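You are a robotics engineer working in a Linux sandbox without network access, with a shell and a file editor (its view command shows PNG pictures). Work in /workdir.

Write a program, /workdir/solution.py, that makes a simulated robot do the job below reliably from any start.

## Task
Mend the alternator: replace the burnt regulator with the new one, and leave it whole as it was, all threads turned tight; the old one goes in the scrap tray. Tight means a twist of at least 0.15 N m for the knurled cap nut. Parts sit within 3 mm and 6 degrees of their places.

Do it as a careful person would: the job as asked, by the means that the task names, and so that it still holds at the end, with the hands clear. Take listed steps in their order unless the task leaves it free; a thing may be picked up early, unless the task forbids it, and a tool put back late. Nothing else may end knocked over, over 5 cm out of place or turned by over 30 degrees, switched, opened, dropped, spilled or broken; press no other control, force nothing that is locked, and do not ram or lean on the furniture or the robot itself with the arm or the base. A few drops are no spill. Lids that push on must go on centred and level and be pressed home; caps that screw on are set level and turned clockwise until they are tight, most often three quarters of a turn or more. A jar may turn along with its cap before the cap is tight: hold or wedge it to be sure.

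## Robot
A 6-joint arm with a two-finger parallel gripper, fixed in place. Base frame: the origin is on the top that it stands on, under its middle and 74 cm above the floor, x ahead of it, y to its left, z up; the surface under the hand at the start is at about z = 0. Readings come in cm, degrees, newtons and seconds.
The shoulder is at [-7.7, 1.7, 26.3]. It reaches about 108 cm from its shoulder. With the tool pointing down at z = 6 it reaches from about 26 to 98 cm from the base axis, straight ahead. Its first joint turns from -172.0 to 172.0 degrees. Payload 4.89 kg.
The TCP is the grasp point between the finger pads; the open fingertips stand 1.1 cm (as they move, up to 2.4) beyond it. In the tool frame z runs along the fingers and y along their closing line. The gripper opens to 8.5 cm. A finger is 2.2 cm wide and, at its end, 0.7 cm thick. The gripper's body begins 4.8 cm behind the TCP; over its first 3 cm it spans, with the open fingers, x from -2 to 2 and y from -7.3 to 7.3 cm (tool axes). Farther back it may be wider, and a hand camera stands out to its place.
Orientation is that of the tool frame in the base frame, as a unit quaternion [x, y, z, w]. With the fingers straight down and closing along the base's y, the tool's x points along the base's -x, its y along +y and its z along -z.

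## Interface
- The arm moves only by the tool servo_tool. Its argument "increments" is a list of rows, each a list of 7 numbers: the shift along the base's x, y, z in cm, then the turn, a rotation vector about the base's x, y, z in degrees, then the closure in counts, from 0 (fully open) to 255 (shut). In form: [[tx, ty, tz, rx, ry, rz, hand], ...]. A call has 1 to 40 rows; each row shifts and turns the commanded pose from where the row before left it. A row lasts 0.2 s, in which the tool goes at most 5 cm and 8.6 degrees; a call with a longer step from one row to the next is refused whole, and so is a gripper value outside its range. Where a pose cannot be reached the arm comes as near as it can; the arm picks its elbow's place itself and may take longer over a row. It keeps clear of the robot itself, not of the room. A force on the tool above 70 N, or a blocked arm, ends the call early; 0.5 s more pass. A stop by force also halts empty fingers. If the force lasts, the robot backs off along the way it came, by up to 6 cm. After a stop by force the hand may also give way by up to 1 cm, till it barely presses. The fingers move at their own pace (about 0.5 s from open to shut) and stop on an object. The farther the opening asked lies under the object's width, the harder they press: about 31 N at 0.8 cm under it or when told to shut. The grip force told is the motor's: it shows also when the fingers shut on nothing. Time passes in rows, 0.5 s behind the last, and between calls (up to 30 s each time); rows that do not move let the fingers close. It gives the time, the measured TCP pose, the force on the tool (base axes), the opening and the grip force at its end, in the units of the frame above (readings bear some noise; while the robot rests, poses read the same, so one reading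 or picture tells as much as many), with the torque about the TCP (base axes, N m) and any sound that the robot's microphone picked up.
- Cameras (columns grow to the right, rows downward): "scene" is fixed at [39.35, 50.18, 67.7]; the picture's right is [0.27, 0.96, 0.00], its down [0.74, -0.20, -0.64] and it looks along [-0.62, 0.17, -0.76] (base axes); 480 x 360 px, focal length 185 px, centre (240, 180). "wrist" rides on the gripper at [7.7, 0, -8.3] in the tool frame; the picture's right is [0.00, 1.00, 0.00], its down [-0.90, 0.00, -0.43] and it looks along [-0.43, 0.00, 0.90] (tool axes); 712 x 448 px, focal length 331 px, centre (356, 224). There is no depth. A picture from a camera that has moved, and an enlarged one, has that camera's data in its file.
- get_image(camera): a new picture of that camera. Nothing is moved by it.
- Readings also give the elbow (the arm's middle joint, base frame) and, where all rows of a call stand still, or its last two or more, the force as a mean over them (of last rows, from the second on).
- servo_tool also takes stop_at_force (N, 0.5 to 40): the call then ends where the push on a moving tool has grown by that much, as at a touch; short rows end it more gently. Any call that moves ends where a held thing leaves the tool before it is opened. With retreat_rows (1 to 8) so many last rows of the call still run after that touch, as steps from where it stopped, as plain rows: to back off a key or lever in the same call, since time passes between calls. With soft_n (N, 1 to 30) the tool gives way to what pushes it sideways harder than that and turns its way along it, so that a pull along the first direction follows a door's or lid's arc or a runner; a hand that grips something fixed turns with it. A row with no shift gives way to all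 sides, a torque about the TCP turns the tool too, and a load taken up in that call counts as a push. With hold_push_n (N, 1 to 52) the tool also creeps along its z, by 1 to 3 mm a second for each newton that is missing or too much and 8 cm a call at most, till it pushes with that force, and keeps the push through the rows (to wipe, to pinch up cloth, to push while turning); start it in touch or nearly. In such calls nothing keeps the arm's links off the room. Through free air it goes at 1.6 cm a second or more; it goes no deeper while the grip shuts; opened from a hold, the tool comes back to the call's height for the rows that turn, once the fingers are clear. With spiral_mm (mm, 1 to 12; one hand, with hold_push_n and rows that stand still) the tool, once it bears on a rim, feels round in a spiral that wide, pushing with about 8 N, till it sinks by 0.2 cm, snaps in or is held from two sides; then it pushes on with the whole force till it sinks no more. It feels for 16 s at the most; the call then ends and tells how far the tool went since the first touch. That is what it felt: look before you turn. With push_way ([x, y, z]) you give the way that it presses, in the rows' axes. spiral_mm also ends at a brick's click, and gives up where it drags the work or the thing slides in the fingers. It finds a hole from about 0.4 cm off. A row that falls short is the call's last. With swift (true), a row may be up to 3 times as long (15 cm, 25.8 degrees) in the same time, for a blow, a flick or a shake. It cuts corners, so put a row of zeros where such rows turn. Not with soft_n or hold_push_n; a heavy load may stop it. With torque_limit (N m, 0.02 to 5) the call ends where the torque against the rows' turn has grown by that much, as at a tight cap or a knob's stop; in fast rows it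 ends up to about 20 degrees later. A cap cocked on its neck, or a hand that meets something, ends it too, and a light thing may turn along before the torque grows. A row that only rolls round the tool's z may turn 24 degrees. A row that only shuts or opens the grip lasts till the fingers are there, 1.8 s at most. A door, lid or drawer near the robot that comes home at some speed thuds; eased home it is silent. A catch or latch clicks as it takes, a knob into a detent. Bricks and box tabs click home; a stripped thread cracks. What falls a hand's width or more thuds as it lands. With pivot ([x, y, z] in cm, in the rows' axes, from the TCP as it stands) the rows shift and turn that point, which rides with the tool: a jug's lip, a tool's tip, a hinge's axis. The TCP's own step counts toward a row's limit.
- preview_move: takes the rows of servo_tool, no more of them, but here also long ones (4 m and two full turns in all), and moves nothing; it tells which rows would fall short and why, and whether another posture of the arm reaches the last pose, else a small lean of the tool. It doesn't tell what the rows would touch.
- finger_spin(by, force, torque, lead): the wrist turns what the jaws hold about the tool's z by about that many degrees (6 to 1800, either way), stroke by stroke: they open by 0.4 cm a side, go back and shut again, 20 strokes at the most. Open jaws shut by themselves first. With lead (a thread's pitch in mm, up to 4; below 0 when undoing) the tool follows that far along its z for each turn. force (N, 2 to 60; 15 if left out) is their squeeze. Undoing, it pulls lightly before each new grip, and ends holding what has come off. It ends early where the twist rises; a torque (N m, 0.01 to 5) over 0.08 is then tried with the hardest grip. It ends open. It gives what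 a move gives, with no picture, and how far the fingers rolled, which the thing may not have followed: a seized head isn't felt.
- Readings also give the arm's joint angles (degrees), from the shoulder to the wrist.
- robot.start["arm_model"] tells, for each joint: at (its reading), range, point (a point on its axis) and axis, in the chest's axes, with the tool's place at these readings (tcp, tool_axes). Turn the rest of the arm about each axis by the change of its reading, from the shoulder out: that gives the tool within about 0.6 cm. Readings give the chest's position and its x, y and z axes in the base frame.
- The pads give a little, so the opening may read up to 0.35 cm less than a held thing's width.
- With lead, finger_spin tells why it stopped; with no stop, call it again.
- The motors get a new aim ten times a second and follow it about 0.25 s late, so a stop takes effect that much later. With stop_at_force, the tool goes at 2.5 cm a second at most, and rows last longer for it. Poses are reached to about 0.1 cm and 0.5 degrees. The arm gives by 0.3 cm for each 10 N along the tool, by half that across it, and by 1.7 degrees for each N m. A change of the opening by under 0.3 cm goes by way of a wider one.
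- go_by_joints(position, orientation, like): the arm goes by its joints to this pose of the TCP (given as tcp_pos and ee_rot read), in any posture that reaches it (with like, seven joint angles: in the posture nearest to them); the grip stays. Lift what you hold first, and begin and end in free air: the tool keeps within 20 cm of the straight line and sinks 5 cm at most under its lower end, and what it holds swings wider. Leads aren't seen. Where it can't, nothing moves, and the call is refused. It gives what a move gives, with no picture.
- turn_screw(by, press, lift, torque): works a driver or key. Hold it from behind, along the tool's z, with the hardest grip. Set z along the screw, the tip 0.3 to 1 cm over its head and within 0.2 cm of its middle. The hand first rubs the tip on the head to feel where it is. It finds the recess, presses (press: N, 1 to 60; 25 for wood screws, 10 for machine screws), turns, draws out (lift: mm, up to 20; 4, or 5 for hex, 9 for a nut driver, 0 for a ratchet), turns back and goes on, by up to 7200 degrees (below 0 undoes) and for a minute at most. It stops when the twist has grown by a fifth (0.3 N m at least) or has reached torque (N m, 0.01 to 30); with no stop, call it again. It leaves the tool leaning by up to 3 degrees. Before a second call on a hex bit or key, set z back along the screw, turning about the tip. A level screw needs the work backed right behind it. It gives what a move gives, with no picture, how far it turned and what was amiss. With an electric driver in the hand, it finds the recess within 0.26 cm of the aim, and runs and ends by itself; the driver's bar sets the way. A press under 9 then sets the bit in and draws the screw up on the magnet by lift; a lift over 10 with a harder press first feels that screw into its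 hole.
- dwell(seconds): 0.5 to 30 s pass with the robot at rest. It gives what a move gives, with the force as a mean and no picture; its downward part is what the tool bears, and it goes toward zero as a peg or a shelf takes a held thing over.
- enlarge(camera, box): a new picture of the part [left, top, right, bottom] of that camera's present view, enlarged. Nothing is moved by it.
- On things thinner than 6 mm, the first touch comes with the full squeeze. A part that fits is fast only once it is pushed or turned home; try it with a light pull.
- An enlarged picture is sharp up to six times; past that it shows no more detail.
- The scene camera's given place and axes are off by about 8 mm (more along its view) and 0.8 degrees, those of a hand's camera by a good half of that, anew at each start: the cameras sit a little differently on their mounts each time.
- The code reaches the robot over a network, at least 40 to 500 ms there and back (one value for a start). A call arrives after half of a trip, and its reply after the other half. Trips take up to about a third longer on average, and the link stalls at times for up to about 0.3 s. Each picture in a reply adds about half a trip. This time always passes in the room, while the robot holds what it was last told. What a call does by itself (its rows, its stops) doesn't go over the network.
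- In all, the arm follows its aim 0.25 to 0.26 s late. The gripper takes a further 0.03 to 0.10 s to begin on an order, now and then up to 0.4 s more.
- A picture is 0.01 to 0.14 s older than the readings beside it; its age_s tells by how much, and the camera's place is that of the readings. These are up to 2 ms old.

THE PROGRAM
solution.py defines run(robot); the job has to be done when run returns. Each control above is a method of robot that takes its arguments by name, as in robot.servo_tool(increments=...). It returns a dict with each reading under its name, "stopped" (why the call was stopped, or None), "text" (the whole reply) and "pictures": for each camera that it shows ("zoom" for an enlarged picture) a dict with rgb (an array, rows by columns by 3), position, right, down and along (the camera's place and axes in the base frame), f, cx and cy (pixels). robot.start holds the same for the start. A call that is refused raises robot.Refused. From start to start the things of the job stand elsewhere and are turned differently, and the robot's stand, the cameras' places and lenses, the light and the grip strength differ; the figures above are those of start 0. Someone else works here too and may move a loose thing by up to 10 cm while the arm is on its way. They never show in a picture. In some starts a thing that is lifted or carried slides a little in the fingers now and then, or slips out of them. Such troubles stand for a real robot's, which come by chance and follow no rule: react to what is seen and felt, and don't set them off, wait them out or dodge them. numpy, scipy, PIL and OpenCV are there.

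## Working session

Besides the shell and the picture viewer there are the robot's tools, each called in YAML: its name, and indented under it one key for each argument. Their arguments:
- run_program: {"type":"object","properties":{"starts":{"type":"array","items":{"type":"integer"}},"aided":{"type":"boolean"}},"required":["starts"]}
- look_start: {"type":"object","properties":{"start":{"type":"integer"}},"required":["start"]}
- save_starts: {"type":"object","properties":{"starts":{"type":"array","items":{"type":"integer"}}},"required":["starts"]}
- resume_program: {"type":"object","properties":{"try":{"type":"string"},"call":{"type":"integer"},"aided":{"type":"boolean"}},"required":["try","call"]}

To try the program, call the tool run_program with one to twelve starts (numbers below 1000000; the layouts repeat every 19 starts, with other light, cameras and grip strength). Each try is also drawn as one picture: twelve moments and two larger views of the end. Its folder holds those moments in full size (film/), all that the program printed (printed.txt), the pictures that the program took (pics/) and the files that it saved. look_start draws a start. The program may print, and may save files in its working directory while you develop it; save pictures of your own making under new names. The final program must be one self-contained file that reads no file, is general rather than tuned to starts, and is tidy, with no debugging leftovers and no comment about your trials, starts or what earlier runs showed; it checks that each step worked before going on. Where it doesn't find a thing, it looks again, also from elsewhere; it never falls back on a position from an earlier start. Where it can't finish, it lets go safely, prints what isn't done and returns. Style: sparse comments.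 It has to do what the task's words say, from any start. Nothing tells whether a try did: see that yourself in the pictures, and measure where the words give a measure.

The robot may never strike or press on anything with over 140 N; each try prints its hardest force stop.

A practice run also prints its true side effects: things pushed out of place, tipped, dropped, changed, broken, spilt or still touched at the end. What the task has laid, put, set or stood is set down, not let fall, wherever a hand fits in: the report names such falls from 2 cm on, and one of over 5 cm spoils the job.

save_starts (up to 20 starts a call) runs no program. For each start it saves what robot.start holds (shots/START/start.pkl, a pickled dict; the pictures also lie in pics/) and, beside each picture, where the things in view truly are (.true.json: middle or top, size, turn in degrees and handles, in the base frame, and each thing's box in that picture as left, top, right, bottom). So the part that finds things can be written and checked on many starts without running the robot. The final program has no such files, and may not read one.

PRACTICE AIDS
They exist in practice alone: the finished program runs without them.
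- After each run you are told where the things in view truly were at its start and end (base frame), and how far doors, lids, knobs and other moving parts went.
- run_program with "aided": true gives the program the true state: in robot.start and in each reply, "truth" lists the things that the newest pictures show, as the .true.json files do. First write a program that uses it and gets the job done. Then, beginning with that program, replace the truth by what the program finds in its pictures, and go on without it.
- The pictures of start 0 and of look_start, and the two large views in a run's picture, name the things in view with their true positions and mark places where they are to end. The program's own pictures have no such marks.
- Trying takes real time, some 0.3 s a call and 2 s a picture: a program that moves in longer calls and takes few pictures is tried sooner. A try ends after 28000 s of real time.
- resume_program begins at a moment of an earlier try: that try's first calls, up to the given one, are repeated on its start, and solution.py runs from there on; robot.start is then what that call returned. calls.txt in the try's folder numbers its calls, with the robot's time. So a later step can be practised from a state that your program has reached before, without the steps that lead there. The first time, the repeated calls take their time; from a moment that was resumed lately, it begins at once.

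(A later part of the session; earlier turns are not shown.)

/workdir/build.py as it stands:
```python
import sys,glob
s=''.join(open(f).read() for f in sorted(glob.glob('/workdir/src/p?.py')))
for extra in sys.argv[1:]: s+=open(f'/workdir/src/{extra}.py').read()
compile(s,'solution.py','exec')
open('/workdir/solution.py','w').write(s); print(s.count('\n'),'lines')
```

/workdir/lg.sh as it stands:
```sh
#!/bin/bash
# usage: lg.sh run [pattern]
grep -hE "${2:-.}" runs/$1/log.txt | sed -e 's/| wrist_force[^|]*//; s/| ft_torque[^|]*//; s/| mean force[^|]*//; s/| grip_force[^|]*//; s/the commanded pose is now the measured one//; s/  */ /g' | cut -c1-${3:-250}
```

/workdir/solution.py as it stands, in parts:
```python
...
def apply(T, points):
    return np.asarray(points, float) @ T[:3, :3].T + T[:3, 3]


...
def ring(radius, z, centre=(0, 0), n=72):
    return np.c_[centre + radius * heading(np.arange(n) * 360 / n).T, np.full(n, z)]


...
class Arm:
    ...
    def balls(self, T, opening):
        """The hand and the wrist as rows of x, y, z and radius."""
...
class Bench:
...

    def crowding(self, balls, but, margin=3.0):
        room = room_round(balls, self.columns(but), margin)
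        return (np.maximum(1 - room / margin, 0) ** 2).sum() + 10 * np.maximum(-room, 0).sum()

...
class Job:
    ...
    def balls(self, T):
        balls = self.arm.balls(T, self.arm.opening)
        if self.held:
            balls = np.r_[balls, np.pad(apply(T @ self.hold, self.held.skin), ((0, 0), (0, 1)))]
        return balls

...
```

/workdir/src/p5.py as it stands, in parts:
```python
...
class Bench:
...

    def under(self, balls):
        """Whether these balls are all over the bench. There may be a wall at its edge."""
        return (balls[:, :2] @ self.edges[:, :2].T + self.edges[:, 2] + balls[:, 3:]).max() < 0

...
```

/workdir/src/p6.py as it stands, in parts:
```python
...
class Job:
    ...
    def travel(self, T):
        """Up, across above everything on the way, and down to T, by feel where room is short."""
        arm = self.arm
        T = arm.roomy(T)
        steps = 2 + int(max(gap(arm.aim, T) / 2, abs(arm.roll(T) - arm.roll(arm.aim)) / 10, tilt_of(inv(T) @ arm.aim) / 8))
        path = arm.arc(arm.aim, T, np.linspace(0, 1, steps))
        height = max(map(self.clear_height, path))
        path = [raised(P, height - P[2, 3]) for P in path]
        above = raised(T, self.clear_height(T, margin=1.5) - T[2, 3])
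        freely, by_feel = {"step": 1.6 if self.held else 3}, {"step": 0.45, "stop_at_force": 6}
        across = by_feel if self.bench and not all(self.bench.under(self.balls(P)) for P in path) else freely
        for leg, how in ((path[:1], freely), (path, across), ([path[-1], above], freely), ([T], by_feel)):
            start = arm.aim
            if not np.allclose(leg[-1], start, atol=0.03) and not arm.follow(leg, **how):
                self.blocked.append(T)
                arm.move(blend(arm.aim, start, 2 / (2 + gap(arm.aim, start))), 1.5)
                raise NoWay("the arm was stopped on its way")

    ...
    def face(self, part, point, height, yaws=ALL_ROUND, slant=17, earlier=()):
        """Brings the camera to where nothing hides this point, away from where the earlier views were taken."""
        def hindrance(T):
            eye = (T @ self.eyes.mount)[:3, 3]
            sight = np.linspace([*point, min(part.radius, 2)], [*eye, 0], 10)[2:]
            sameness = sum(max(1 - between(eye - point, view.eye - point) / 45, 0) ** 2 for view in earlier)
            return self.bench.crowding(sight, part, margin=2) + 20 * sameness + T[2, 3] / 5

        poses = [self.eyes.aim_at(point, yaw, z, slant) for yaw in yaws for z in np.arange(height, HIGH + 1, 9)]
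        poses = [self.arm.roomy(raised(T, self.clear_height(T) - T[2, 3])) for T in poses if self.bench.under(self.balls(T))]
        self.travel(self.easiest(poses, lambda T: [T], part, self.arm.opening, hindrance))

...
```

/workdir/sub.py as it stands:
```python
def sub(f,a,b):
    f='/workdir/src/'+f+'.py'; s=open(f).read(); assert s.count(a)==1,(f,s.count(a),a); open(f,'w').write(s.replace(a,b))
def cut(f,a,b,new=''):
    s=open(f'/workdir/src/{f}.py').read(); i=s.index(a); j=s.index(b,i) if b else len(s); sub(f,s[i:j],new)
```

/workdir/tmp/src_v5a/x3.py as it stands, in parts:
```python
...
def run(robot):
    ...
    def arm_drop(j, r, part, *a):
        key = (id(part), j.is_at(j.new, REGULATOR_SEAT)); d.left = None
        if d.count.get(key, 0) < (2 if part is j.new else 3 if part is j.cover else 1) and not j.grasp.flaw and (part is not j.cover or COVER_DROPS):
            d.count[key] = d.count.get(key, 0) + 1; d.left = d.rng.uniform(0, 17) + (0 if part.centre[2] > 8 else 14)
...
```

View /workdir/tmp/a.png

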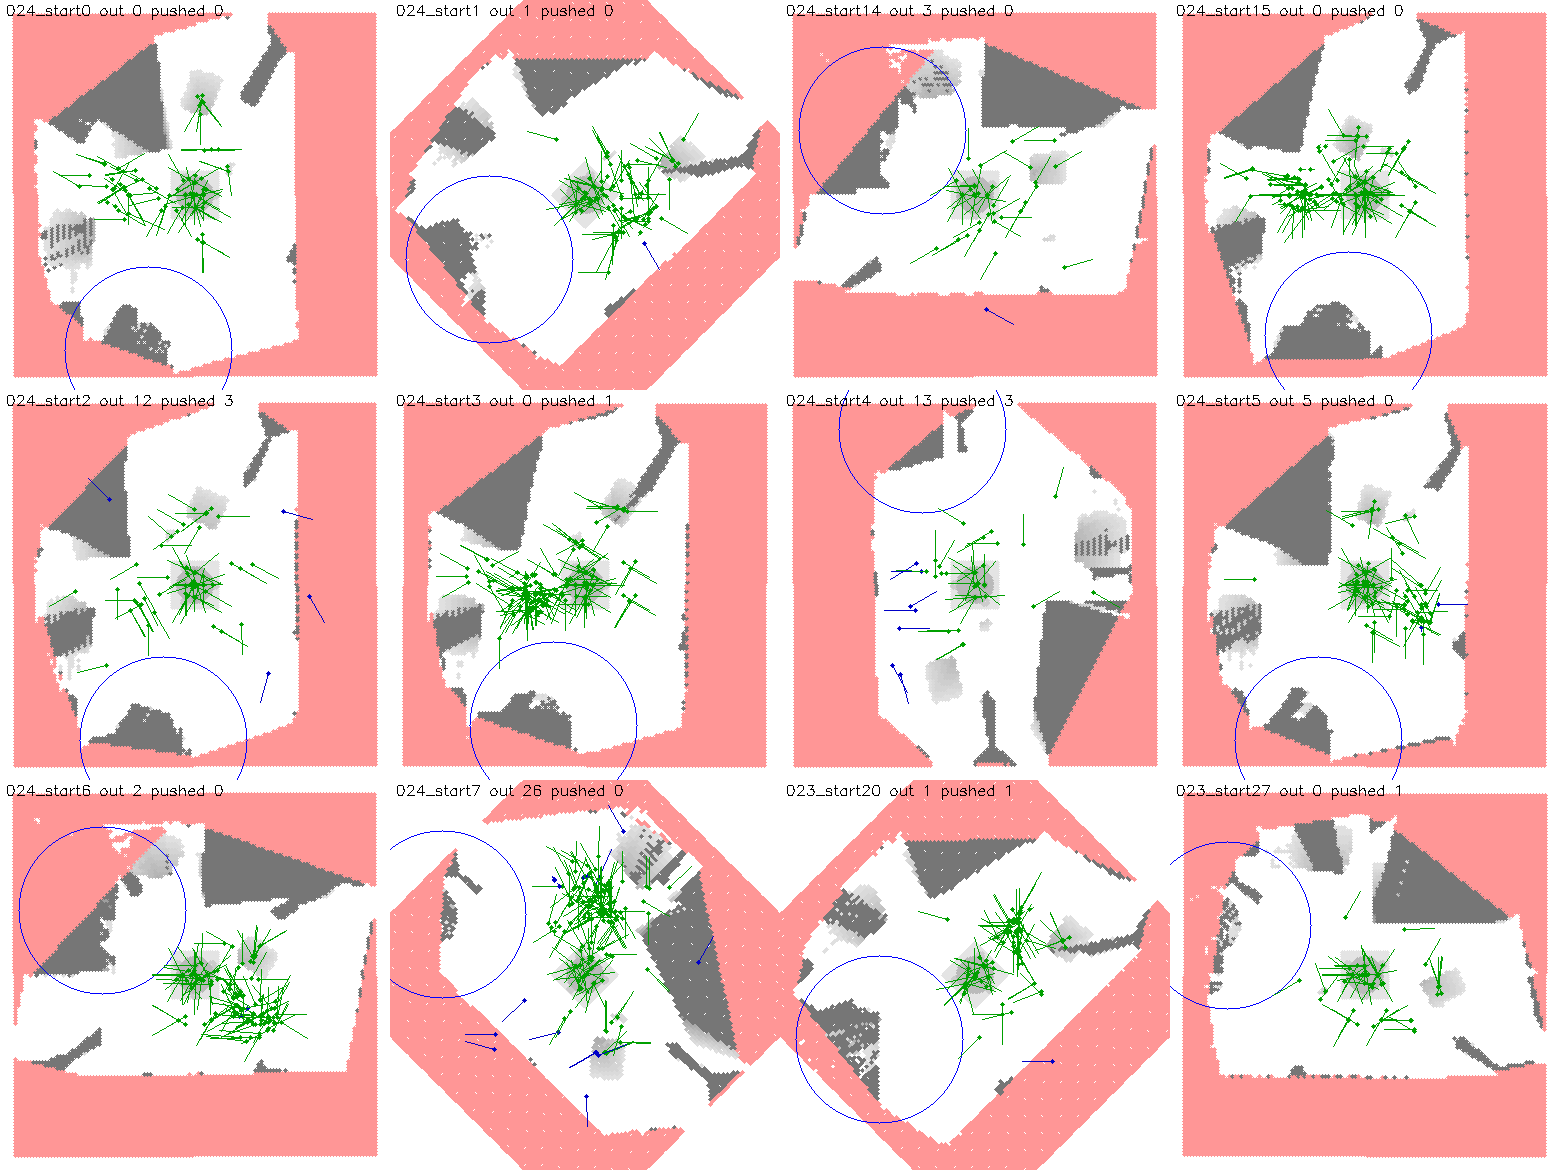

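```bash
cd /workdir && python3 - <<'E'
from sub import *
cut('p5','    def under(self','    def crowding','''    def is_under(self, tool):
        """Whether the bench is under the whole hand. There may be a wall at its edge."""
        hand = apply(tool, np.r_[ring(7, 0, n=8), ring(7, -28, n=8), ring(3, -9, (8, 0), 8)])
        return (hand[:, :2] @ self.edges[:, :2].T + self.edges[:, 2]).max() < 0

''')
sub('p6',"not all(self.bench.under(self.balls(P)) for P in path)","not all(map(self.bench.is_under, path))")
sub('p6',"if self.bench.under(self.balls(T))]","if self.bench.is_under(T)]")
E
python3 build.py dbg x3 && sed -i 's/(2 if part is j.new else 3 if part is j.cover else 1)/1/' solution.py
```

```text
1692 lines
```

run_program:
  starts: [1000,1001,1002,1004,1007,1008,1011,1013,1014,1015,1016,1018]
  aided: true

```text
start 1000: the program ran to its end; ended at 1655 s after 728 calls; force stops 0; side effects: none; picture: runs/027_start1000/film.png
truly, at the start (base frame, cm): regulator middle [53.5, 29.3, 1.1], turned -73.0 degrees; alternator cover middle [41.4, 18.0, 13.7], turned 45.0 degrees; knurled cap nut middle [38.4, 15.1, 14.9], turned 45.0 degrees; knurled cap nut middle [44.3, 21.0, 14.9], turned 45.0 degrees; alt scrap top [68.3, 37.0, 0.4], turned 83.0 degrees
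truly, at the end (base frame, cm): alternator cover middle [41.4, 18.0, 13.7], turned 45.0 degrees; knurled cap nut middle [38.4, 15.1, 14.9], turned 87.0 degrees; knurled cap nut middle [44.3, 21.0, 14.9], turned 62.0 degrees; burnt regulator middle [68.3, 37.0, 1.6], turned 143.0 degrees; alt scrap top [68.3, 37.0, 0.4], turned 83.0 degrees; scrap tray middle [68.3, 37.0, 1.4], turned 83.0 degrees; leaflet middle [43.1, 63.3, 13.3], turned 36.0 degrees
a part slipped out of the fingers; looking again
a part slipped out of the fingers; looking again
a part slipped out of the fingers; looking again
a part slipped out of the fingers; looking again
a part slipped out of the fingers; looking again
a part slipped out of the fingers; looking again
a part slipped out of the fingers; looking again
a part slipped out of the fingers; looking again
done: checking the scrap tray

start 1001: the program ran to its end; ended at 1751 s after 824 calls; force stops 0; side effects: none; picture: runs/027_start1001/film.png
truly, at the start (base frame, cm): regulator middle [23.6, 56.6, 1.1], turned -57.0 degrees; alternator cover middle [11.5, 47.0, 13.7], turned 90.0 degrees; knurled cap nut middle [11.5, 42.8, 14.9], turned 90.0 degrees; knurled cap nut middle [11.5, 51.2, 14.9], turned 90.0 degrees; alt scrap top [9.4, 70.6, 0.4], turned 109.0 degrees; leaflet middle [-21.0, 76.1, 13.3], turned 77.0 degrees
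truly, at the end (base frame, cm): alternator cover middle [11.5, 47.1, 13.7], turned 90.0 degrees; burnt regulator middle [9.5, 70.7, 1.5], turned 139.0 degrees; alt scrap top [9.4, 70.6, 0.4], turned 109.0 degrees; scrap tray middle [9.4, 70.6, 1.4], turned 109.0 degrees; leaflet middle [-21.0, 76.1, 13.3], turned 77.0 degrees
a part slipped out of the fingers; looking again
the fingers met something on their way to the cap nut; looking again
a part slipped out of the fingers; looking again
a part slipped out of the fingers; looking again
a part slipped out of the fingers; looking again
a part slipped out of the fingers; looking again
a part slipped out of the fingers; looking again
a part slipped out of the fingers; looking again
a part slipped out of the fingers; looking again
a part slipped out of the fingers; looking again
done: checking the scrap tray

start 1002: the program ran to its end; ended at 1486 s after 653 calls; force stops 0; side effects: alt cover on the floor; picture: runs/027_start1002/film.png
truly, at the start (base frame, cm): regulator middle [61.7, -36.5, 1.1], turned -156.0 degrees; alternator cover middle [37.0, -21.5, 13.7], turned 0.0 degrees; knurled cap nut middle [32.8, -21.5, 14.9], turned 0.0 degrees; knurled cap nut middle [41.2, -21.5, 14.9], turned 0.0 degrees; alt scrap top [60.3, -13.7, 0.4], turned -4.0 degrees; scrap tray middle [60.3, -13.7, 1.4], turned -4.0 degrees; leaflet middle [60.0, 10.3, 13.3], turned 1.0 degrees
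truly, at the end (base frame, cm): regulator middle [37.0, -24.1, 12.1], turned 0.0 degrees; knurled cap nut middle [25.3, -41.0, 0.8], turned 89.0 degrees; knurled cap nut middle [52.0, -27.1, 0.8], turned 18.0 degrees; burnt regulator middle [60.1, -14.0, 1.5], turned -34.0 degrees; alt scrap top [60.3, -13.6, 0.4], turned -4.0 degrees; work gloves middle [21.2, 19.4, 1.3], turned -8.0 degrees; leaflet middle [60.0, 10.3, 13.3], turned 1.0 degrees
a part slipped out of the fingers; looking again
a part slipped out of the fingers; looking again
a part slipped out of the fingers; looking again
a part slipped out of the fingers; looking again
a part slipped out of the fingers; looking again
a part slipped out of the fingers; looking again
stopped: the cover is nowhere to be seen
not done: fitting the cover, tightening the cap nuts, checking the scrap tray

start 1004: the program ran to its end; ended at 1073 s after 716 calls; force stops 0; side effects: alt cover on the floor; picture: runs/027_start1004/film.png
truly, at the start (base frame, cm): regulator middle [18.0, -63.8, 1.1], turned -141.0 degrees; alternator cover middle [23.5, -52.0, 13.7], turned -90.0 degrees; knurled cap nut middle [23.5, -47.8, 14.9], turned -90.0 degrees; knurled cap nut middle [23.5, -56.2, 14.9], turned -90.0 degrees; alt scrap top [7.7, -73.2, 0.4], turned -79.0 degrees; scrap tray middle [7.7, -73.2, 1.4], turned -79.0 degrees
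truly, at the end (base frame, cm): regulator middle [18.1, -64.0, 1.1], turned -136.0 degrees; knurled cap nut middle [26.3, -36.2, 0.8], turned -6.0 degrees; knurled cap nut middle [38.8, -33.6, 0.8], turned -146.0 degrees; burnt regulator middle [20.9, -52.0, 12.1], turned -90.0 degrees; alt scrap top [7.7, -73.1, 0.4], turned -78.0 degrees; work gloves middle [64.4, -36.1, 1.3], turned -98.0 degrees; leaflet middle [45.8, -77.5, 13.3], turned -92.0 degrees
a part slipped out of the fingers; looking again
a part slipped out of the fingers; looking again
the fingers met something on their way to the cap nut; looking again
there is no free place for the cap nut; looking again
a part slipped out of the fingers; looking again
stopped: the cover is nowhere to be seen
not done: taking off the cover, putting the burnt regulator in the scrap tray, fitting the new regulator, fitting the cover, tightening the cap nuts, checking the scrap tray

start 1007: the program ran to its end; ended at 803 s after 565 calls; force stops 0; side effects: none; picture: runs/027_start1007/film.png
truly, at the start (base frame, cm): regulator middle [32.4, 59.9, 1.1], turned 71.0 degrees; alternator cover middle [21.5, 52.0, 13.7], turned 90.0 degrees; knurled cap nut middle [21.5, 47.8, 14.9], turned 90.0 degrees; knurled cap nut middle [21.5, 56.2, 14.9], turned 90.0 degrees; alt scrap top [23.9, 83.6, 0.4], turned 69.0 degrees; work gloves middle [-19.4, 36.2, 1.3], turned 82.0 degrees
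truly, at the end (base frame, cm): regulator middle [32.4, 59.9, 1.1], turned 71.0 degrees; alternator cover middle [21.5, 52.0, 13.7], turned 90.0 degrees; knurled cap nut middle [24.3, 36.2, 1.1], turned -121.0 degrees; knurled cap nut middle [21.5, 56.2, 14.9], turned 90.0 degrees; alt scrap top [23.9, 83.6, 0.4], turned 69.0 degrees
a part slipped out of the fingers; looking again
the fingers met something on their way to the cap nut; looking again
the arm was stopped on its way; looking again
the fingers met something on their way to the cap nut; looking again
the fingers met something on their way to the cap nut; looking again
the arm was stopped on its way; looking again
the arm was stopped on its way; looking again
the arm was stopped on its way; looking again
stopped: the cap nut could not be brought to its place
not done: taking off the cap nuts, taking off the cover, putting the burnt regulator in the scrap tray, fitting the new regulator, fitting the cover, tightening the cap nuts, checking the scrap tray

start 1008: the program ran to its end; ended at 1888 s after 812 calls; force stops 0; side effects: none; picture: runs/027_start1008/film.png
truly, at the start (base frame, cm): regulator middle [45.2, 34.3, 1.1], turned 27.0 degrees; alternator cover middle [37.8, 21.6, 13.7], turned 45.0 degrees; knurled cap nut middle [34.9, 18.6, 14.9], turned 45.0 degrees; knurled cap nut middle [40.8, 24.5, 14.9], turned 45.0 degrees; alt scrap top [67.1, 33.1, 0.4], turned 55.0 degrees
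truly, at the end (base frame, cm): alternator cover middle [37.8, 21.5, 13.7], turned 45.0 degrees; knurled cap nut middle [34.9, 18.6, 14.9], turned 16.0 degrees; knurled cap nut middle [40.8, 24.5, 14.9], turned -135.0 degrees; burnt regulator middle [67.4, 33.2, 1.5], turned -95.0 degrees; alt scrap top [67.1, 33.2, 0.4], turned 55.0 degrees; scrap tray middle [67.1, 33.2, 1.4], turned 55.0 degrees
a part slipped out of the fingers; looking again
the fingers met something on their way to the cap nut; looking again
the fingers met something on their way to the cap nut; looking again
the fingers met something on their way to the cap nut; looking again
a part slipped out of the fingers; looking again
a part slipped out of the fingers; looking again
a part slipped out of the fingers; looking again
a part slipped out of the fingers; looking again
a part slipped out of the fingers; looking again
a part slipped out of the fingers; looking again
a part slipped out of the fingers; looking again
a part slipped out of the fingers; looking again
done: checking the scrap tray

start 1011: the program ran to its end; ended at 1075 s after 805 calls; force stops 0; side effects: none; picture: runs/027_start1011/film.png
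truly, at the start (base frame, cm): regulator middle [26.7, -65.2, 1.1], turned -154.0 degrees; alternator cover middle [23.5, -52.0, 13.7], turned -90.0 degrees; alt scrap top [13.6, -81.2, 0.4], turned -78.0 degrees; jerry can middle [67.0, -6.0, 13.5], turned -86.0 degrees
truly, at the end (base frame, cm): regulator middle [20.9, -52.0, 12.1], turned -90.0 degrees; alternator cover middle [-7.0, -52.1, 1.8], turned 112.0 degrees; knurled cap nut middle [28.9, -36.9, 0.8], turned -171.0 degrees; knurled cap nut middle [27.4, -73.7, 0.8], turned -126.0 degrees; burnt regulator middle [13.4, -81.7, 1.5], turned 132.0 degrees; alt scrap top [13.5, -82.1, 0.4], turned -79.0 degrees; leaflet middle [53.2, -79.2, 13.3], turned -96.0 degrees; work gloves middle [64.4, -36.1, 1.3], turned -98.0 degrees
a part slipped out of the fingers; looking again
a part slipped out of the fingers; looking again
a part slipped out of the fingers; looking again
a part slipped out of the fingers; looking again
a part slipped out of the fingers; looking again
a part slipped out of the fingers; looking again
the cover met something before it was down; looking again
stopped: the cover is nowhere to be seen
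not done: fitting the cover, tightening the cap nuts, checking the scrap tray

start 1013: the program ran to its end; ended at 1616 s after 900 calls; force stops 0; side effects: none; picture: runs/027_start1013/film.png
truly, at the start (base frame, cm): regulator middle [50.1, -27.5, 1.1], turned -144.0 degrees; alternator cover middle [37.0, -21.5, 13.7], turned 0.0 degrees; knurled cap nut middle [32.8, -21.5, 14.9], turned 0.0 degrees; knurled cap nut middle [41.2, -21.5, 14.9], turned 0.0 degrees; alt scrap top [56.6, -15.8, 0.4], turned -33.0 degrees; leaflet middle [59.5, 12.6, 13.3], turned 6.0 degrees; scrap tray middle [56.6, -15.8, 1.4], turned -33.0 degrees
truly, at the end (base frame, cm): alternator cover middle [37.0, -21.5, 13.7], turned 1.0 degrees; knurled cap nut middle [46.0, -37.0, 0.8], turned 157.0 degrees; burnt regulator middle [56.7, -15.9, 1.6], turned 57.0 degrees; alt scrap top [56.6, -15.8, 0.4], turned -33.0 degrees; scrap tray middle [56.6, -15.8, 1.4], turned -33.0 degrees; leaflet middle [59.5, 12.6, 13.3], turned 6.0 degrees
a part slipped out of the fingers; looking again
a part slipped out of the fingers; looking again
a part slipped out of the fingers; looking again
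a part slipped out of the fingers; looking again
a part slipped out of the fingers; looking again
a part slipped out of the fingers; looking again
a part slipped out of the fingers; looking again
the fingers met something on their way to the new regulator; looking again
a part slipped out of the fingers; looking again
a part slipped out of the fingers; looking again
a part slipped out of the fingers; looking again
stopped: the cap nut is nowhere to be seen
not done: tightening the cap nuts, checking the scrap tray

start 1014: the program ran to its end; ended at 1470 s after 682 calls; force stops 0; side effects: alt nut0 on the floor; picture: runs/027_start1014/film.png
truly, at the start (base frame, cm): regulator middle [64.4, -34.0, 1.1], turned -32.0 degrees; alternator cover middle [53.4, -20.2, 13.7], turned -45.0 degrees; knurled cap nut middle [50.4, -17.2, 14.9], turned -45.0 degrees; knurled cap nut middle [56.4, -23.1, 14.9], turned -45.0 degrees; alt scrap top [60.3, -46.5, 0.4], turned -98.0 degrees
truly, at the end (base frame, cm): alternator cover middle [53.4, -20.2, 13.7], turned -45.0 degrees; knurled cap nut middle [46.8, -34.6, 0.8], turned 85.0 degrees; burnt regulator middle [60.4, -47.3, 1.6], turned -66.0 degrees; alt scrap top [60.3, -47.1, 0.4], turned -96.0 degrees; work gloves middle [71.9, 19.3, 1.3], turned -50.0 degrees; leaflet middle [88.1, -19.7, 13.3], turned -64.0 degrees
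a part slipped out of the fingers; looking again
a part slipped out of the fingers; looking again
a part slipped out of the fingers; looking again
the arm was stopped on its way; looking again
a part slipped out of the fingers; looking again
a part slipped out of the fingers; looking again
a part slipped out of the fingers; looking again
stopped: the cap nut is nowhere to be seen
not done: tightening the cap nuts, checking the scrap tray

start 1015: the program ran to its end; ended at 416 s after 168 calls; force stops 0; side effects: alt nut0 on the floor; picture: runs/027_start1015/film.png
truly, at the start (base frame, cm): regulator middle [38.7, -21.8, 1.1], turned 19.0 degrees; alternator cover middle [52.0, -16.5, 13.7], turned 0.0 degrees; knurled cap nut middle [47.8, -16.5, 14.9], turned 0.0 degrees; knurled cap nut middle [56.2, -16.5, 14.9], turned 0.0 degrees; alt scrap top [76.4, -20.3, 0.4], turned 24.0 degrees; leaflet middle [75.1, 9.9, 13.3], turned 0.0 degrees; work gloves middle [36.2, 24.4, 1.3], turned -8.0 degrees
truly, at the end (base frame, cm): regulator middle [38.7, -21.8, 1.1], turned 19.0 degrees; alternator cover middle [52.0, -16.5, 13.7], turned 0.0 degrees; knurled cap nut middle [56.2, -16.5, 14.9], turned 0.0 degrees; alt scrap top [76.4, -20.3, 0.4], turned 24.0 degrees; leaflet middle [75.1, 9.9, 13.3], turned 0.0 degrees
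a part slipped out of the fingers; looking again
stopped: the cap nut is nowhere to be seen
not done: taking off the cap nuts, taking off the cover, putting the burnt regulator in the scrap tray, fitting the new regulator, fitting the cover, tightening the cap nuts, checking the scrap tray

start 1016: the program ran to its end; ended at 288 s after 135 calls; force stops 0; side effects: none; picture: runs/027_start1016/film.png
truly, at the start (base frame, cm): regulator middle [17.3, 65.7, 1.1], turned 160.0 degrees; alternator cover middle [11.5, 52.0, 13.7], turned 90.0 degrees; knurled cap nut middle [11.5, 47.8, 14.9], turned 90.0 degrees; knurled cap nut middle [11.5, 56.2, 14.9], turned 90.0 degrees; alt scrap top [14.3, 81.4, 0.4], turned 79.0 degrees
truly, at the end (base frame, cm): regulator middle [17.3, 65.7, 1.1], turned 160.0 degrees; alternator cover middle [11.5, 52.0, 13.7], turned 90.0 degrees; knurled cap nut middle [17.7, 15.9, 0.8], turned 154.0 degrees; knurled cap nut middle [11.5, 56.2, 14.9], turned 90.0 degrees; alt scrap top [14.3, 81.4, 0.4], turned 79.0 degrees
a part slipped out of the fingers; looking again
the arm was stopped on its way; looking again
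stopped: the cap nut is nowhere to be seen
not done: taking off the cap nuts, taking off the cover, putting the burnt regulator in the scrap tray, fitting the new regulator, fitting the cover, tightening the cap nuts, checking the scrap tray

start 1018: the program ran to its end; ended at 942 s after 423 calls; force stops 0; side effects: none; picture: runs/027_start1018/film.png
truly, at the start (base frame, cm): regulator middle [53.2, -21.5, 1.1], turned -81.0 degrees; alternator cover middle [37.0, -21.5, 13.7], turned 0.0 degrees; knurled cap nut middle [32.8, -21.5, 14.9], turned 0.0 degrees; knurled cap nut middle [41.2, -21.5, 14.9], turned 0.0 degrees; alt scrap top [68.1, -20.3, 0.4], turned -17.0 degrees; leaflet middle [65.5, 4.9, 13.3], turned -8.0 degrees
truly, at the end (base frame, cm): regulator middle [53.2, -21.5, 1.1], turned -81.0 degrees; alternator cover middle [30.0, -22.0, 10.6], turned -86.0 degrees; knurled cap nut middle [34.3, -37.3, 0.8], turned -113.0 degrees; knurled cap nut middle [50.8, -33.1, 0.8], turned 164.0 degrees; burnt regulator middle [37.0, -24.1, 12.1], turned 0.0 degrees; alt scrap top [68.1, -20.3, 0.4], turned -17.0 degrees; leaflet middle [65.5, 4.9, 13.3], turned -8.0 degrees
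a part slipped out of the fingers; looking again
a part slipped out of the fingers; looking again
a part slipped out of the fingers; looking again
stopped: the cover is nowhere to be seen
not done: taking off the cover, putting the burnt regulator in the scrap tray, fitting the new regulator, fitting the cover, tightening the cap nuts, checking the scrap tray
```

```bash
cd /workdir; ./lg.sh 027_start1007 'INJ|PRINT|examine|pinch|> servo|hold|lower' 200 | tail -n +4
```

```text
 231.2 > servo_tool {} tcp_pos: [23.41, 41.47, 24.08] | gripper_width: 0.0 
 236.6 PRINT a part slipped out of the fingers; looking again
 260.9 v19 examine cap nut [-23.3 -2.9 0.8] True [-23.19 -2.91 1.6 ] r[129.4 125.1 0. ] c [-23.19 -2.91 0.8 ] [0.0, 0.89, 0.94, 0.34, 0.52, 0.3, 0.44, 0.33] T[-23.17 -2.91 0.8 ] y151 t180
 260.9 pinch flaw 25.0 up [0.87 0.5 0. ] lean 36
 273.0 v21 hold cap nut [-0.01 0.02 0.03] r[0.3 0.1 0. ] w 2.22 [0.94] at [-23.16 -2.79 1.62] r[128. 126.5 -0.1] T[-23.27 -2.91 0.8 ] y152 t179
 282.1 v22 hold cap nut [-0.02 0.01 0.03] r[0.3 0.2 0. ] w 2.22 [1.0, 1.0] at [-16.16 -3.46 4.55] r[ -81.1 -80.4 -110.6] T[-15.77 -2.71 4.4 ] y150 t90
 287.1 lower left 0.20 off [ 0.21 0.04 -0.04] r[-0.1 -0.2 -0.2] F [0.3, -0.2, 0.7] touch True
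 309.1 v28 examine cap nut [-16.6 -2.5 0.8] True [-16.93 -3.08 1.06] r[-90.5 -52.6 -90.5] c [-16.54 -2.38 1.06] [0.96, 0.96, 0.76, 0.44, 0.36, 0.35, 0.37, 0.5] T[-16.57 -2.41 1.1 ] y149 t88
 309.1 pinch flaw 4.4 up [0. 0. 1.] lean 54
 325.7 PRINT the fingers met something on their way to the cap nut; looking again
 348.8 v33 examine cap nut [-16.6 -2.3 1.1] True [-16.96 -3.07 1.06] r[-90.5 -52.6 -90.5] c [-16.56 -2.38 1.06] [0.95, 0.94, 0.78, 0.39, 0.49, 0.61, 0.57, 0.53] T[-16.57 -2.41 1.1 ] y149 t88
 348.8 pinch flaw 21.8 up [1. 0. 0.] lean 0
 364.1 v35 hold cap nut [-0.13 -0.01 -0.07] r[0. 0.1 0.3] w 2.21 [0.95] at [-17.15 -3.24 1.06] r[-89.9 -53.2 -89.9] T[-16.67 -2.51 1.2 ] y148 t88
 370.3 v36 hold cap nut [-0.04 -0.01 -0.2 ] r[0. 0.5 0.3] w 2.21 [0.91, 1.0] at [-16.21 -3.43 4.69] r[-90.5 -52.2 -91. ] T[-15.77 -2.71 4.7 ] y147 t88
 375.8 lower left 0.03 off [ 0.03 -0.01 -0.04] r[-0.1 -0.3 -0.2] F [0.0, 0.2, 0.2] touch True
 381.6 pinch flaw 4.4 up [0. 0. 1.] lean 54
 396.3 PRINT the arm was stopped on its way; looking again
 420.0 v41 examine cap nut [-15.7 -2.7 1.1] True [-16.16 -3.47 1.06] r[-91.6 -51.5 -91.6] c [-15.74 -2.79 1.06] [0.98, 0.98, 0.81, 0.61, 0.55, 0.47, 0.4, 0.35] T[-15.77 -2.81 1.1 ] y149 t90
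 420.0 pinch flaw 21.8 up [1. 0. 0.] lean 0
 433.9 v43 hold cap nut [-0.08 -0.01 0.08] r[-0.1 -0.1 -0.2] w 2.2 [1.0] at [-16.24 -3.53 1.03] r[-91.4 -51.7 -91.4] T[-15.77 -2.81 1.2 ] y149 t90
 440.1 v44 hold cap nut [-0.06 -0.01 0.08] r[-0.1 -0.1 -0.2] w 2.2 [1.0, 1.0] at [-16.1 -3.51 4.62] r[-90.8 -52.3 -90.8] T[-15.67 -2.71 4.7 ] y150 t90
 445.6 lower left -0.08 off [-0.08 -0.05 0.03] r[-0.2 0.1 -0.1] F [-0.5, 0.1, 0.0] touch True
 451.6 pinch flaw 4.4 up [0. 0. 1.] lean 54
 468.8 PRINT the fingers met something on their way to the cap nut; looking again
 492.3 v50 examine cap nut [-16.3 -2.3 1.1] True [-16.69 -3.05 1.06] r[-90.8 -52.3 -90.8] c [-16.28 -2.36 1.06] [0.96, 0.96, 0.73, 0.5, 0.66, 0.57, 0.58, 0.45] T[-16.27 -2.41 1.1 ] y150 t90
 492.3 pinch flaw 21.8 up [1. 0. 0.] lean 0
 507.7 v52 hold cap nut [ 0.01 -0.01 -0.09] r[-0.1 0.1 0.3] w 2.15 [1.0] at [-16.7 -3.16 1.06] r[-90.2 -52.6 -90.8] T[-16.27 -2.41 1.2 ] y150 t90
 514.1 v53 hold cap nut [ 0.03 -0.01 -0.09] r[-0.1 0.1 0.3] w 2.15 [1.0, 1.0] at [-16.1 -3.55 4.63] r[-90.8 -52.3 -90.8] T[-15.67 -2.81 4.7 ] y151 t90
 519.3 lower left -0.02 off [-0.02 0.03 -0.01] r[-0.2 -0. -0. ] F [0.8, -0.1, 0.5] touch True
 525.1 pinch flaw 4.4 up [0. 0. 1.] lean 54
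 541.8 PRINT the fingers met something on their way to the cap nut; looking again
 565.5 v59 examine cap nut [-16. -2.6 1.1] True [-16.47 -3.27 1.06] r[-90.6 -52.5 -90.6] c [-16.07 -2.58 1.06] [0.99, 0.99, 0.81, 0.35, 0.49, 0.63, 0.59, 0.54] T[-16.07 -2.61 1.1 ] y-32 t90
 565.5 pinch flaw 21.8 up [1. 0. 0.] lean 0
 580.0 v61 hold cap nut [-0.04 0. -0.06] r[-0.2 0.1 0. ] w 2.21 [1.0] at [-16.54 -3.29 1.06] r[-90.3 -52.8 -90.3] T[-16.17 -2.51 1.1 ] y150 t90
 586.3 v62 hold cap nut [-0.02 0. -0.06] r[-0.2 0.1 0. ] w 2.21 [1.0, 1.0] at [-16.17 -3.44 4.57] r[-90.7 -52.4 -90.7] T[-15.77 -2.71 4.7 ] y149 t90
 591.7 lower left -0.04 off [-0.04 0.04 -0.01] r[-0. -0. -0.] F [-0.2, -0.6, 2.0] touch True
 597.5 pinch flaw 4.4 up [0. 0. 1.] lean 54
 610.0 PRINT the arm was stopped on its way; looking again
 633.0 v67 examine cap nut [-15.1 -3.1 1.1] True [-15.56 -3.76 1.06] r[-91. -52.2 -91. ] c [-15.16 -3.07 1.06] [0.84, 0.61, 0.34, 0.43, 0.82, 0.44, 0.59, 0.35] T[-15.17 -3.11 1.1 ] y150 t90
 633.0 pinch flaw 21.8 up [1. 0. 0.] lean 0
 647.2 v69 hold cap nut [-0.05 0.01 0.13] r[0. 0.1 0.2] w 2.21 [1.0] at [-15.56 -3.8 1.07] r[-91.9 -51.3 -91.9] T[-15.17 -3.11 1.1 ] y149 t90
 654.2 v70 hold cap nut [-0.03 0.01 0.13] r[0. 0.1 0.2] w 2.21 [1.0, 1.0] at [-16.07 -3.48 4.66] r[-90.8 -52.3 -90.8] T[-15.67 -2.81 4.7 ] y151 t90
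 659.7 lower left -0.00 off [-0. -0.03 -0. ] r[-0.1 -0. 0. ] F [0.7, 0.3, -0.7] touch True
 665.5 pinch flaw 4.4 up [0. 0. 1.] lean 54
 681.5 PRINT the arm was stopped on its way; looking again
 705.4 v75 examine cap nut [-15.8 -2.8 1.1] True [-16.12 -3.47 1.06] r[-90.3 -52.8 -90.3] c [-15.73 -2.78 1.06] [0.95, 0.95, 0.77, 0.63, 0.58, 0.53, 0.45, 0.38] T[-15.77 -2.81 1.1 ] y151 t90
 705.4 pinch flaw 21.8 up [1. 0. 0.] lean 0
 719.0 v77 hold cap nut [ 0.06 -0. 0.01] r[-0.2 0.1 -0.1] w 2.16 [1.0] at [-16.14 -3.51 1.06] r[-89.3 -53.7 -89.3] T[-15.77 -2.71 1.1 ] y152 t90
 724.3 v78 hold cap nut [0.08 0. 0.01] r[-0.2 0.1 -0.1] w 2.16 [1.0, 1.0] at [-16.15 -3.5 4.58] r[-90.6 -52.5 -90.6] T[-15.77 -2.81 4.7 ] y151 t90
 729.9 lower left -0.05 off [-0.05 0.02 -0.04] r[0.2 0.1 0. ] F [0.1, -0.8, 1.2] touch True
 735.7 pinch flaw 4.4 up [0. 0. 1.] lean 54
 750.2 PRINT the arm was stopped on its way; looking again
 771.9 v83 examine cap nut [-15.7 -2.7 1.1] True [-16.15 -3.44 1.06] r[-90.6 -52.5 -90.6] c [-15.75 -2.74 1.06] [1.0, 1.0, 0.83, 0.53, 0.25, 0.29, 0.33, 0.5] T[-15.77 -2.81 1.1 ] y150 t90
 771.9 pinch flaw 21.8 up [1. 0. 0.] lean 0
 784.0 v85 hold cap nut [ 0.01 -0.01 0.07] r[-0.1 0. -0.2] w 2.16 [1.0] at [-16.13 -3.45 1.09] r[-90.1 -53. -90. ] T[-15.77 -2.81 1.1 ] y150 t90
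 789.4 v86 hold cap nut [0.03 0. 0.07] r[-0.1 0. -0.2] w 2.16 [1.0, 1.0] at [-16.14 -3.43 4.6 ] r[-90.1 -53. -90. ] T[-15.77 -2.71 4.6 ] y150 t90
 794.8 lower left 0.05 off [ 0.05 0.05 -0. ] r[-0.1 -0. -0. ] F [-0.6, -0.4, -0.6] touch True
 797.4 PRINT stopped: the cap nut could not be brought to its place
```

```bash
cd /workdir && for s in 1011 1013 1016 1018; do echo == $s; ./lg.sh 027_start$s 'INJ|PRINT|examine|pinch|> servo|hold|lower' 220 | tac | sed '/INJ/q' | tac; done
```

```text
== 1011
 826.9 INJECTED DROP cover tool at [ 1.5 0.4 23.4]
 826.9 > servo_tool {} tcp_pos: [24.05, -53.57, 25.98] | gripper_width: 0.0 
 833.2 PRINT a part slipped out of the fingers; looking again
 852.2 v82 examine cover [ 1.5 -2.6 12.6] False [ 1.54 -2.59 11. ] r[ 0. 0. -0.3] c [ 1.54 -2.59 12.55] [0.23, 0.31, 0.32, 0.3, 0.29, 0.34, 0.28, 0.29] T[16.29 -9.45 2. ] y92 t164
 869.1 v85 examine cover [ 15.5 -10.2 1.6] True [15.53 -9.51 4.53] r[116.3 120.2 18. ] c [15.98 -9.49 3.05] [0.0, 0.51, 0.84, 0.62, 0.82, 0.46, 0.84, 0.64] T[16.29 -9.45 2. ] y92 t164
 869.1 pinch flaw 22.8 up [-0. -1. -0.] lean 53
 896.1 v87 hold cover [-0.12 0.05 -0.02] r[-0.1 0. 0. ] w 0.42 [0.54] at [15.49 -9.46 4.54] r[116.2 120.5 18. ] T[15.99 -9.35 2.1 ] y95 t164
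 903.7 > servo_tool {} tcp_pos: [8.21, -59.9, 28.18] | gripper_width: 0.42 | out of reach, approached as far as the arm can: row 15 (row 15: the arm would meet the robot's body; short by 0.1 cm and 3.0 degrees)
 928.3 > servo_tool {'stop_at_force': 6} tcp_pos: [26.54, -68.46, 14.47] | gripper_width: 0.32 | the forearm leant on something, up to 77 N | hardest press of base, trunk or arm so far: 75 N | stops so far: 1 | stopped i
 950.7 v88 hold cover [-0.09 -0.07 -0.22] r[-0.9 1.2 0.6] w 0.32 [0.48, 0.8] at [ 17.2 -19.83 9.17] r[ -27.9 109.7 -112.1] T[ 18.47 -22.35 9.2 ] y-153 t88
 951.5 > servo_tool {'stop_at_force': 5} tcp_pos: [6.72, -73.51, 9.7] | gripper_width: 0.32 | the forearm leant on something, up to 84 N | hardest press of base, trunk or arm so far: 75 N | stops so far: 2 | stopped in r
 952.8 PRINT the cover met something before it was down; looking again
 962.8 v89 hold cover [-0.04 -0.1 -0.22] r[-1. 1.2 1. ] w 0.32 [0.88, 0.92] at [ -4.28 -18.41 8.97] r[ -29.1 110.7 -110.3] T[ -3.03 -20.91 8.9 ] y-152 t89
 968.0 lower left 0.10 off [-0. -0.11 -0.04] r[ 0.2 0.2 -0.1] F [0.2, 0.8, 0.2] touch True
 989.1 v95 examine cover [ -3.5 -19.7 5.5] False [ -4.25 -18.35 5.49] r[ -29.5 110.5 -110.5] c [ -3.47 -19.7 5.49] [0.05, 0.22, 0.15, 0.21, 0.21, 0.25, 0.19, 0.17] T[ 0.06 -30.52 1.8 ] y-158 t157
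1011.1 v101 examine cover [ 0.2 -31. 1.6] False [ -4.25 -18.35 5.49] r[ -29.5 110.5 -110.5] c [ -3.47 -19.7 5.49] [0.0, 0.73, 0.87, 0.73, 0.86, 0.75, 0.87, 0.48] T[ 0.06 -30.52 1.8 ] y-158 t157
1071.3 PRINT stopped: the cover is nowhere to be seen
== 1013
1454.8 INJECTED DROP cap nut tool at [-4.2 -0.6 19.7]
1454.8 > servo_tool {} tcp_pos: [32.81, -22.08, 22.24] | gripper_width: 0.0 
1462.2 PRINT a part slipped out of the fingers; looking again
1509.9 v175 examine cap nut [21. 6.8 1.2] False [-4.17 -0.59 11. ] r[ 0. 0. -31.9] c [-4.17 -0.59 11.8 ] [0.0, 0.25, 0.29, 0.28, 0.24, 0.29, 0.28, 0.25] T[ 8.98 -15.53 0.8 ] y157 t0
1566.5 v193 examine cap nut [-28.1 12.4 0.8] False [-4.17 -0.59 11. ] r[ 0. 0. -31.9] c [-4.17 -0.59 11.8 ] [0.0, 0.25, 0.47, 0.2, 0.14, 0.27, 0.21, 0.3] T[ 8.98 -15.53 0.8 ] y157 t0
1611.4 PRINT stopped: the cap nut is nowhere to be seen
== 1016
 232.0 INJECTED DROP cap nut tool at [-9. -6.7 21.4]
 232.0 > servo_tool {} tcp_pos: [18.18, 43.03, 23.88] | gripper_width: 0.0 
 237.7 PRINT a part slipped out of the fingers; looking again
 255.7 > servo_tool {} tcp_pos: [18.59, 34.34, 27.97] | gripper_width: 8.53 | out of reach, approached as far as the arm can: row 6 (row 6: the arm would meet the robot's body; short by 0.4 cm and 1.0 degrees)
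 259.7 v18 examine cap nut [-36.1 -6.2 0.8] False [-36.09 -6.21 -0. ] r[ 0. 0. -89.9] c [-36.09 -6.21 0.8 ] [] T[-36.08 -6.27 0.8 ] y64 t0
 259.7 pinch flaw 4.4 up [0. 0. 1.] lean 36
 261.3 > servo_tool {} tcp_pos: [18.21, 33.38, 27.99] | gripper_width: 3.78 | out of reach, approached as far as the arm can: row 3 (row 3: the arm would meet the robot's body; short by 2.3 cm and 5.0 degrees)
 264.0 PRINT the arm was stopped on its way; looking again
 265.0 > servo_tool {} tcp_pos: [18.12, 34.63, 29.67] | gripper_width: 4.79 | out of reach, approached as far as the arm can: row 4 (row 4: the arm would meet the robot's body; short by 0.6 cm and 0.0 degrees)
 266.4 > servo_tool {} tcp_pos: [18.12, 34.66, 29.75] | gripper_width: 4.79 | out of reach, approached as far as the arm can: row 2 (row 2: the arm would meet the robot's body; short by 0.8 cm and 0.0 degrees)
 271.4 > servo_tool {} tcp_pos: [18.12, 34.64, 29.75] | gripper_width: 4.79 | out of reach, approached as far as the arm can: row 2 (row 2: the arm would meet the robot's body; short by 0.7 cm and 0.0 degrees)
 273.8 > servo_tool {} tcp_pos: [18.11, 34.64, 29.75] | gripper_width: 4.79 | out of reach, approached as far as the arm can: row 2 (row 2: the arm would meet the robot's body; short by 0.8 cm and 0.0 degrees)
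 275.7 > servo_tool {} tcp_pos: [18.12, 34.64, 29.74] | gripper_width: 4.79 | out of reach, approached as far as the arm can: row 1 (row 1: the arm would meet the robot's body; short by 0.4 cm and 0.0 degrees)
 277.5 > servo_tool {} tcp_pos: [18.13, 34.63, 29.74] | gripper_width: 4.79 | out of reach, approached as far as the arm can: row 2 (row 2: the arm would meet the robot's body; short by 0.8 cm and 0.0 degrees)
 279.4 > servo_tool {} tcp_pos: [18.12, 34.74, 29.72] | gripper_width: 4.79 | out of reach, approached as far as the arm can: row 2 (row 2: the arm would meet the robot's body; short by 0.8 cm and 0.0 degrees)
 281.4 > servo_tool {} tcp_pos: [18.19, 34.69, 29.7] | gripper_width: 4.79 | out of reach, approached as far as the arm can: row 1 (row 1: the arm would meet the robot's body; short by 0.3 cm and 0.0 degrees)
 283.1 > servo_tool {} tcp_pos: [18.08, 34.69, 29.67] | gripper_width: 4.79 | out of reach, approached as far as the arm can: row 1 (row 1: the arm would meet the robot's body; short by 0.3 cm and 0.0 degrees)
 284.8 PRINT stopped: the cap nut is nowhere to be seen
 285.9 > servo_tool {} tcp_pos: [18.28, 34.66, 29.85] | gripper_width: 5.78 | out of reach, approached as far as the arm can: row 2 (row 2: the arm would meet the robot's body; short by 0.7 cm and 0.0 degrees)
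 286.9 > servo_tool {} tcp_pos: [18.28, 34.67, 29.85] | gripper_width: 5.78 | out of reach, approached as far as the arm can: row 2 (row 2: the arm would meet the robot's body; short by 0.7 cm and 0.0 degrees)
== 1018
 649.2 INJECTED DROP cover tool at [-2.4 -2.1 23.2]
 649.2 > servo_tool {} tcp_pos: [34.49, -23.62, 25.66] | gripper_width: 0.0 
 654.5 PRINT a part slipped out of the fingers; looking again
 675.6 v50 examine cover [-2.5 -5.2 12.6] False [-2.48 -5.2 11. ] r[ 0. 0. -0.1] c [-2.48 -5.2 12.55] [0.19, 0.22, 0.19, 0.23, 0.21, 0.28, 0.3, 0.27] T[-6.77 0.73 10.5 ] y-95 t60
 695.6 v53 examine cover [-8.5 4.1 1.6] False [-2.48 -5.2 11. ] r[ 0. 0. -0.1] c [-2.48 -5.2 12.55] [0.2, 0.15, 0.17, 0.19, 0.14, 0.17, 0.12, 0.17] T[-6.77 0.73 10.5 ] y-95 t60
 731.5 v62 examine cover [-3.9 5.6 1.6] False [-2.48 -5.2 11. ] r[ 0. 0. -0.1] c [-2.48 -5.2 12.55] [0.32, 0.25, 0.23, 0.2, 0.18, 0.18, 0.17, 0.16] T[-6.77 0.73 10.5 ] y-95 t60
 771.3 v71 examine cover [-0.3 7.5 1.6] False [-2.48 -5.2 11. ] r[ 0. 0. -0.1] c [-2.48 -5.2 12.55] [0.0, 0.21, 0.16, 0.18, 0.17, 0.17, 0.16, 0.19] T[-6.97 -0.46 10.6 ] y-86 t58
 808.7 v77 examine cover [-8.6 9.3 1.6] False [-2.48 -5.2 11. ] r[ 0. 0. -0.1] c [-2.48 -5.2 12.55] [0.0, 0.18, 0.19, 0.2, 0.19, 0.2, 0.19, 0.14] T[-6.97 -0.46 10.6 ] y-86 t58
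 837.6 v83 examine cover [-4.3 1.4 1.6] False [-2.48 -5.2 11. ] r[ 0. 0. -0.1] c [-2.48 -5.2 12.55] [0.28, 0.33, 0.32, 0.3, 0.31, 0.22, 0.26, 0.19] T[-6.97 -0.46 10.6 ] y-86 t58
 882.1 v98 examine cover [-23.6 8.5 1.6] False [-2.48 -5.2 11. ] r[ 0. 0. -0.1] c [-2.48 -5.2 12.55] [0.0, 0.03, 0.02, 0.09, 0.02, 0.04, 0.07, 0.05] T[-6.97 -0.46 10.6 ] y-86 t58
 920.9 v107 examine cover [-7.8 -1.2 1.6] False [-2.48 -5.2 11. ] r[ 0. 0. -0.1] c [-2.48 -5.2 12.55] [0.28, 0.21, 0.21, 0.34, 0.48, 0.22, 0.19, 0.32] T[-6.97 -0.46 10.6 ] y-86 t58
 937.5 PRINT stopped: the cover is nowhere to be seen
```

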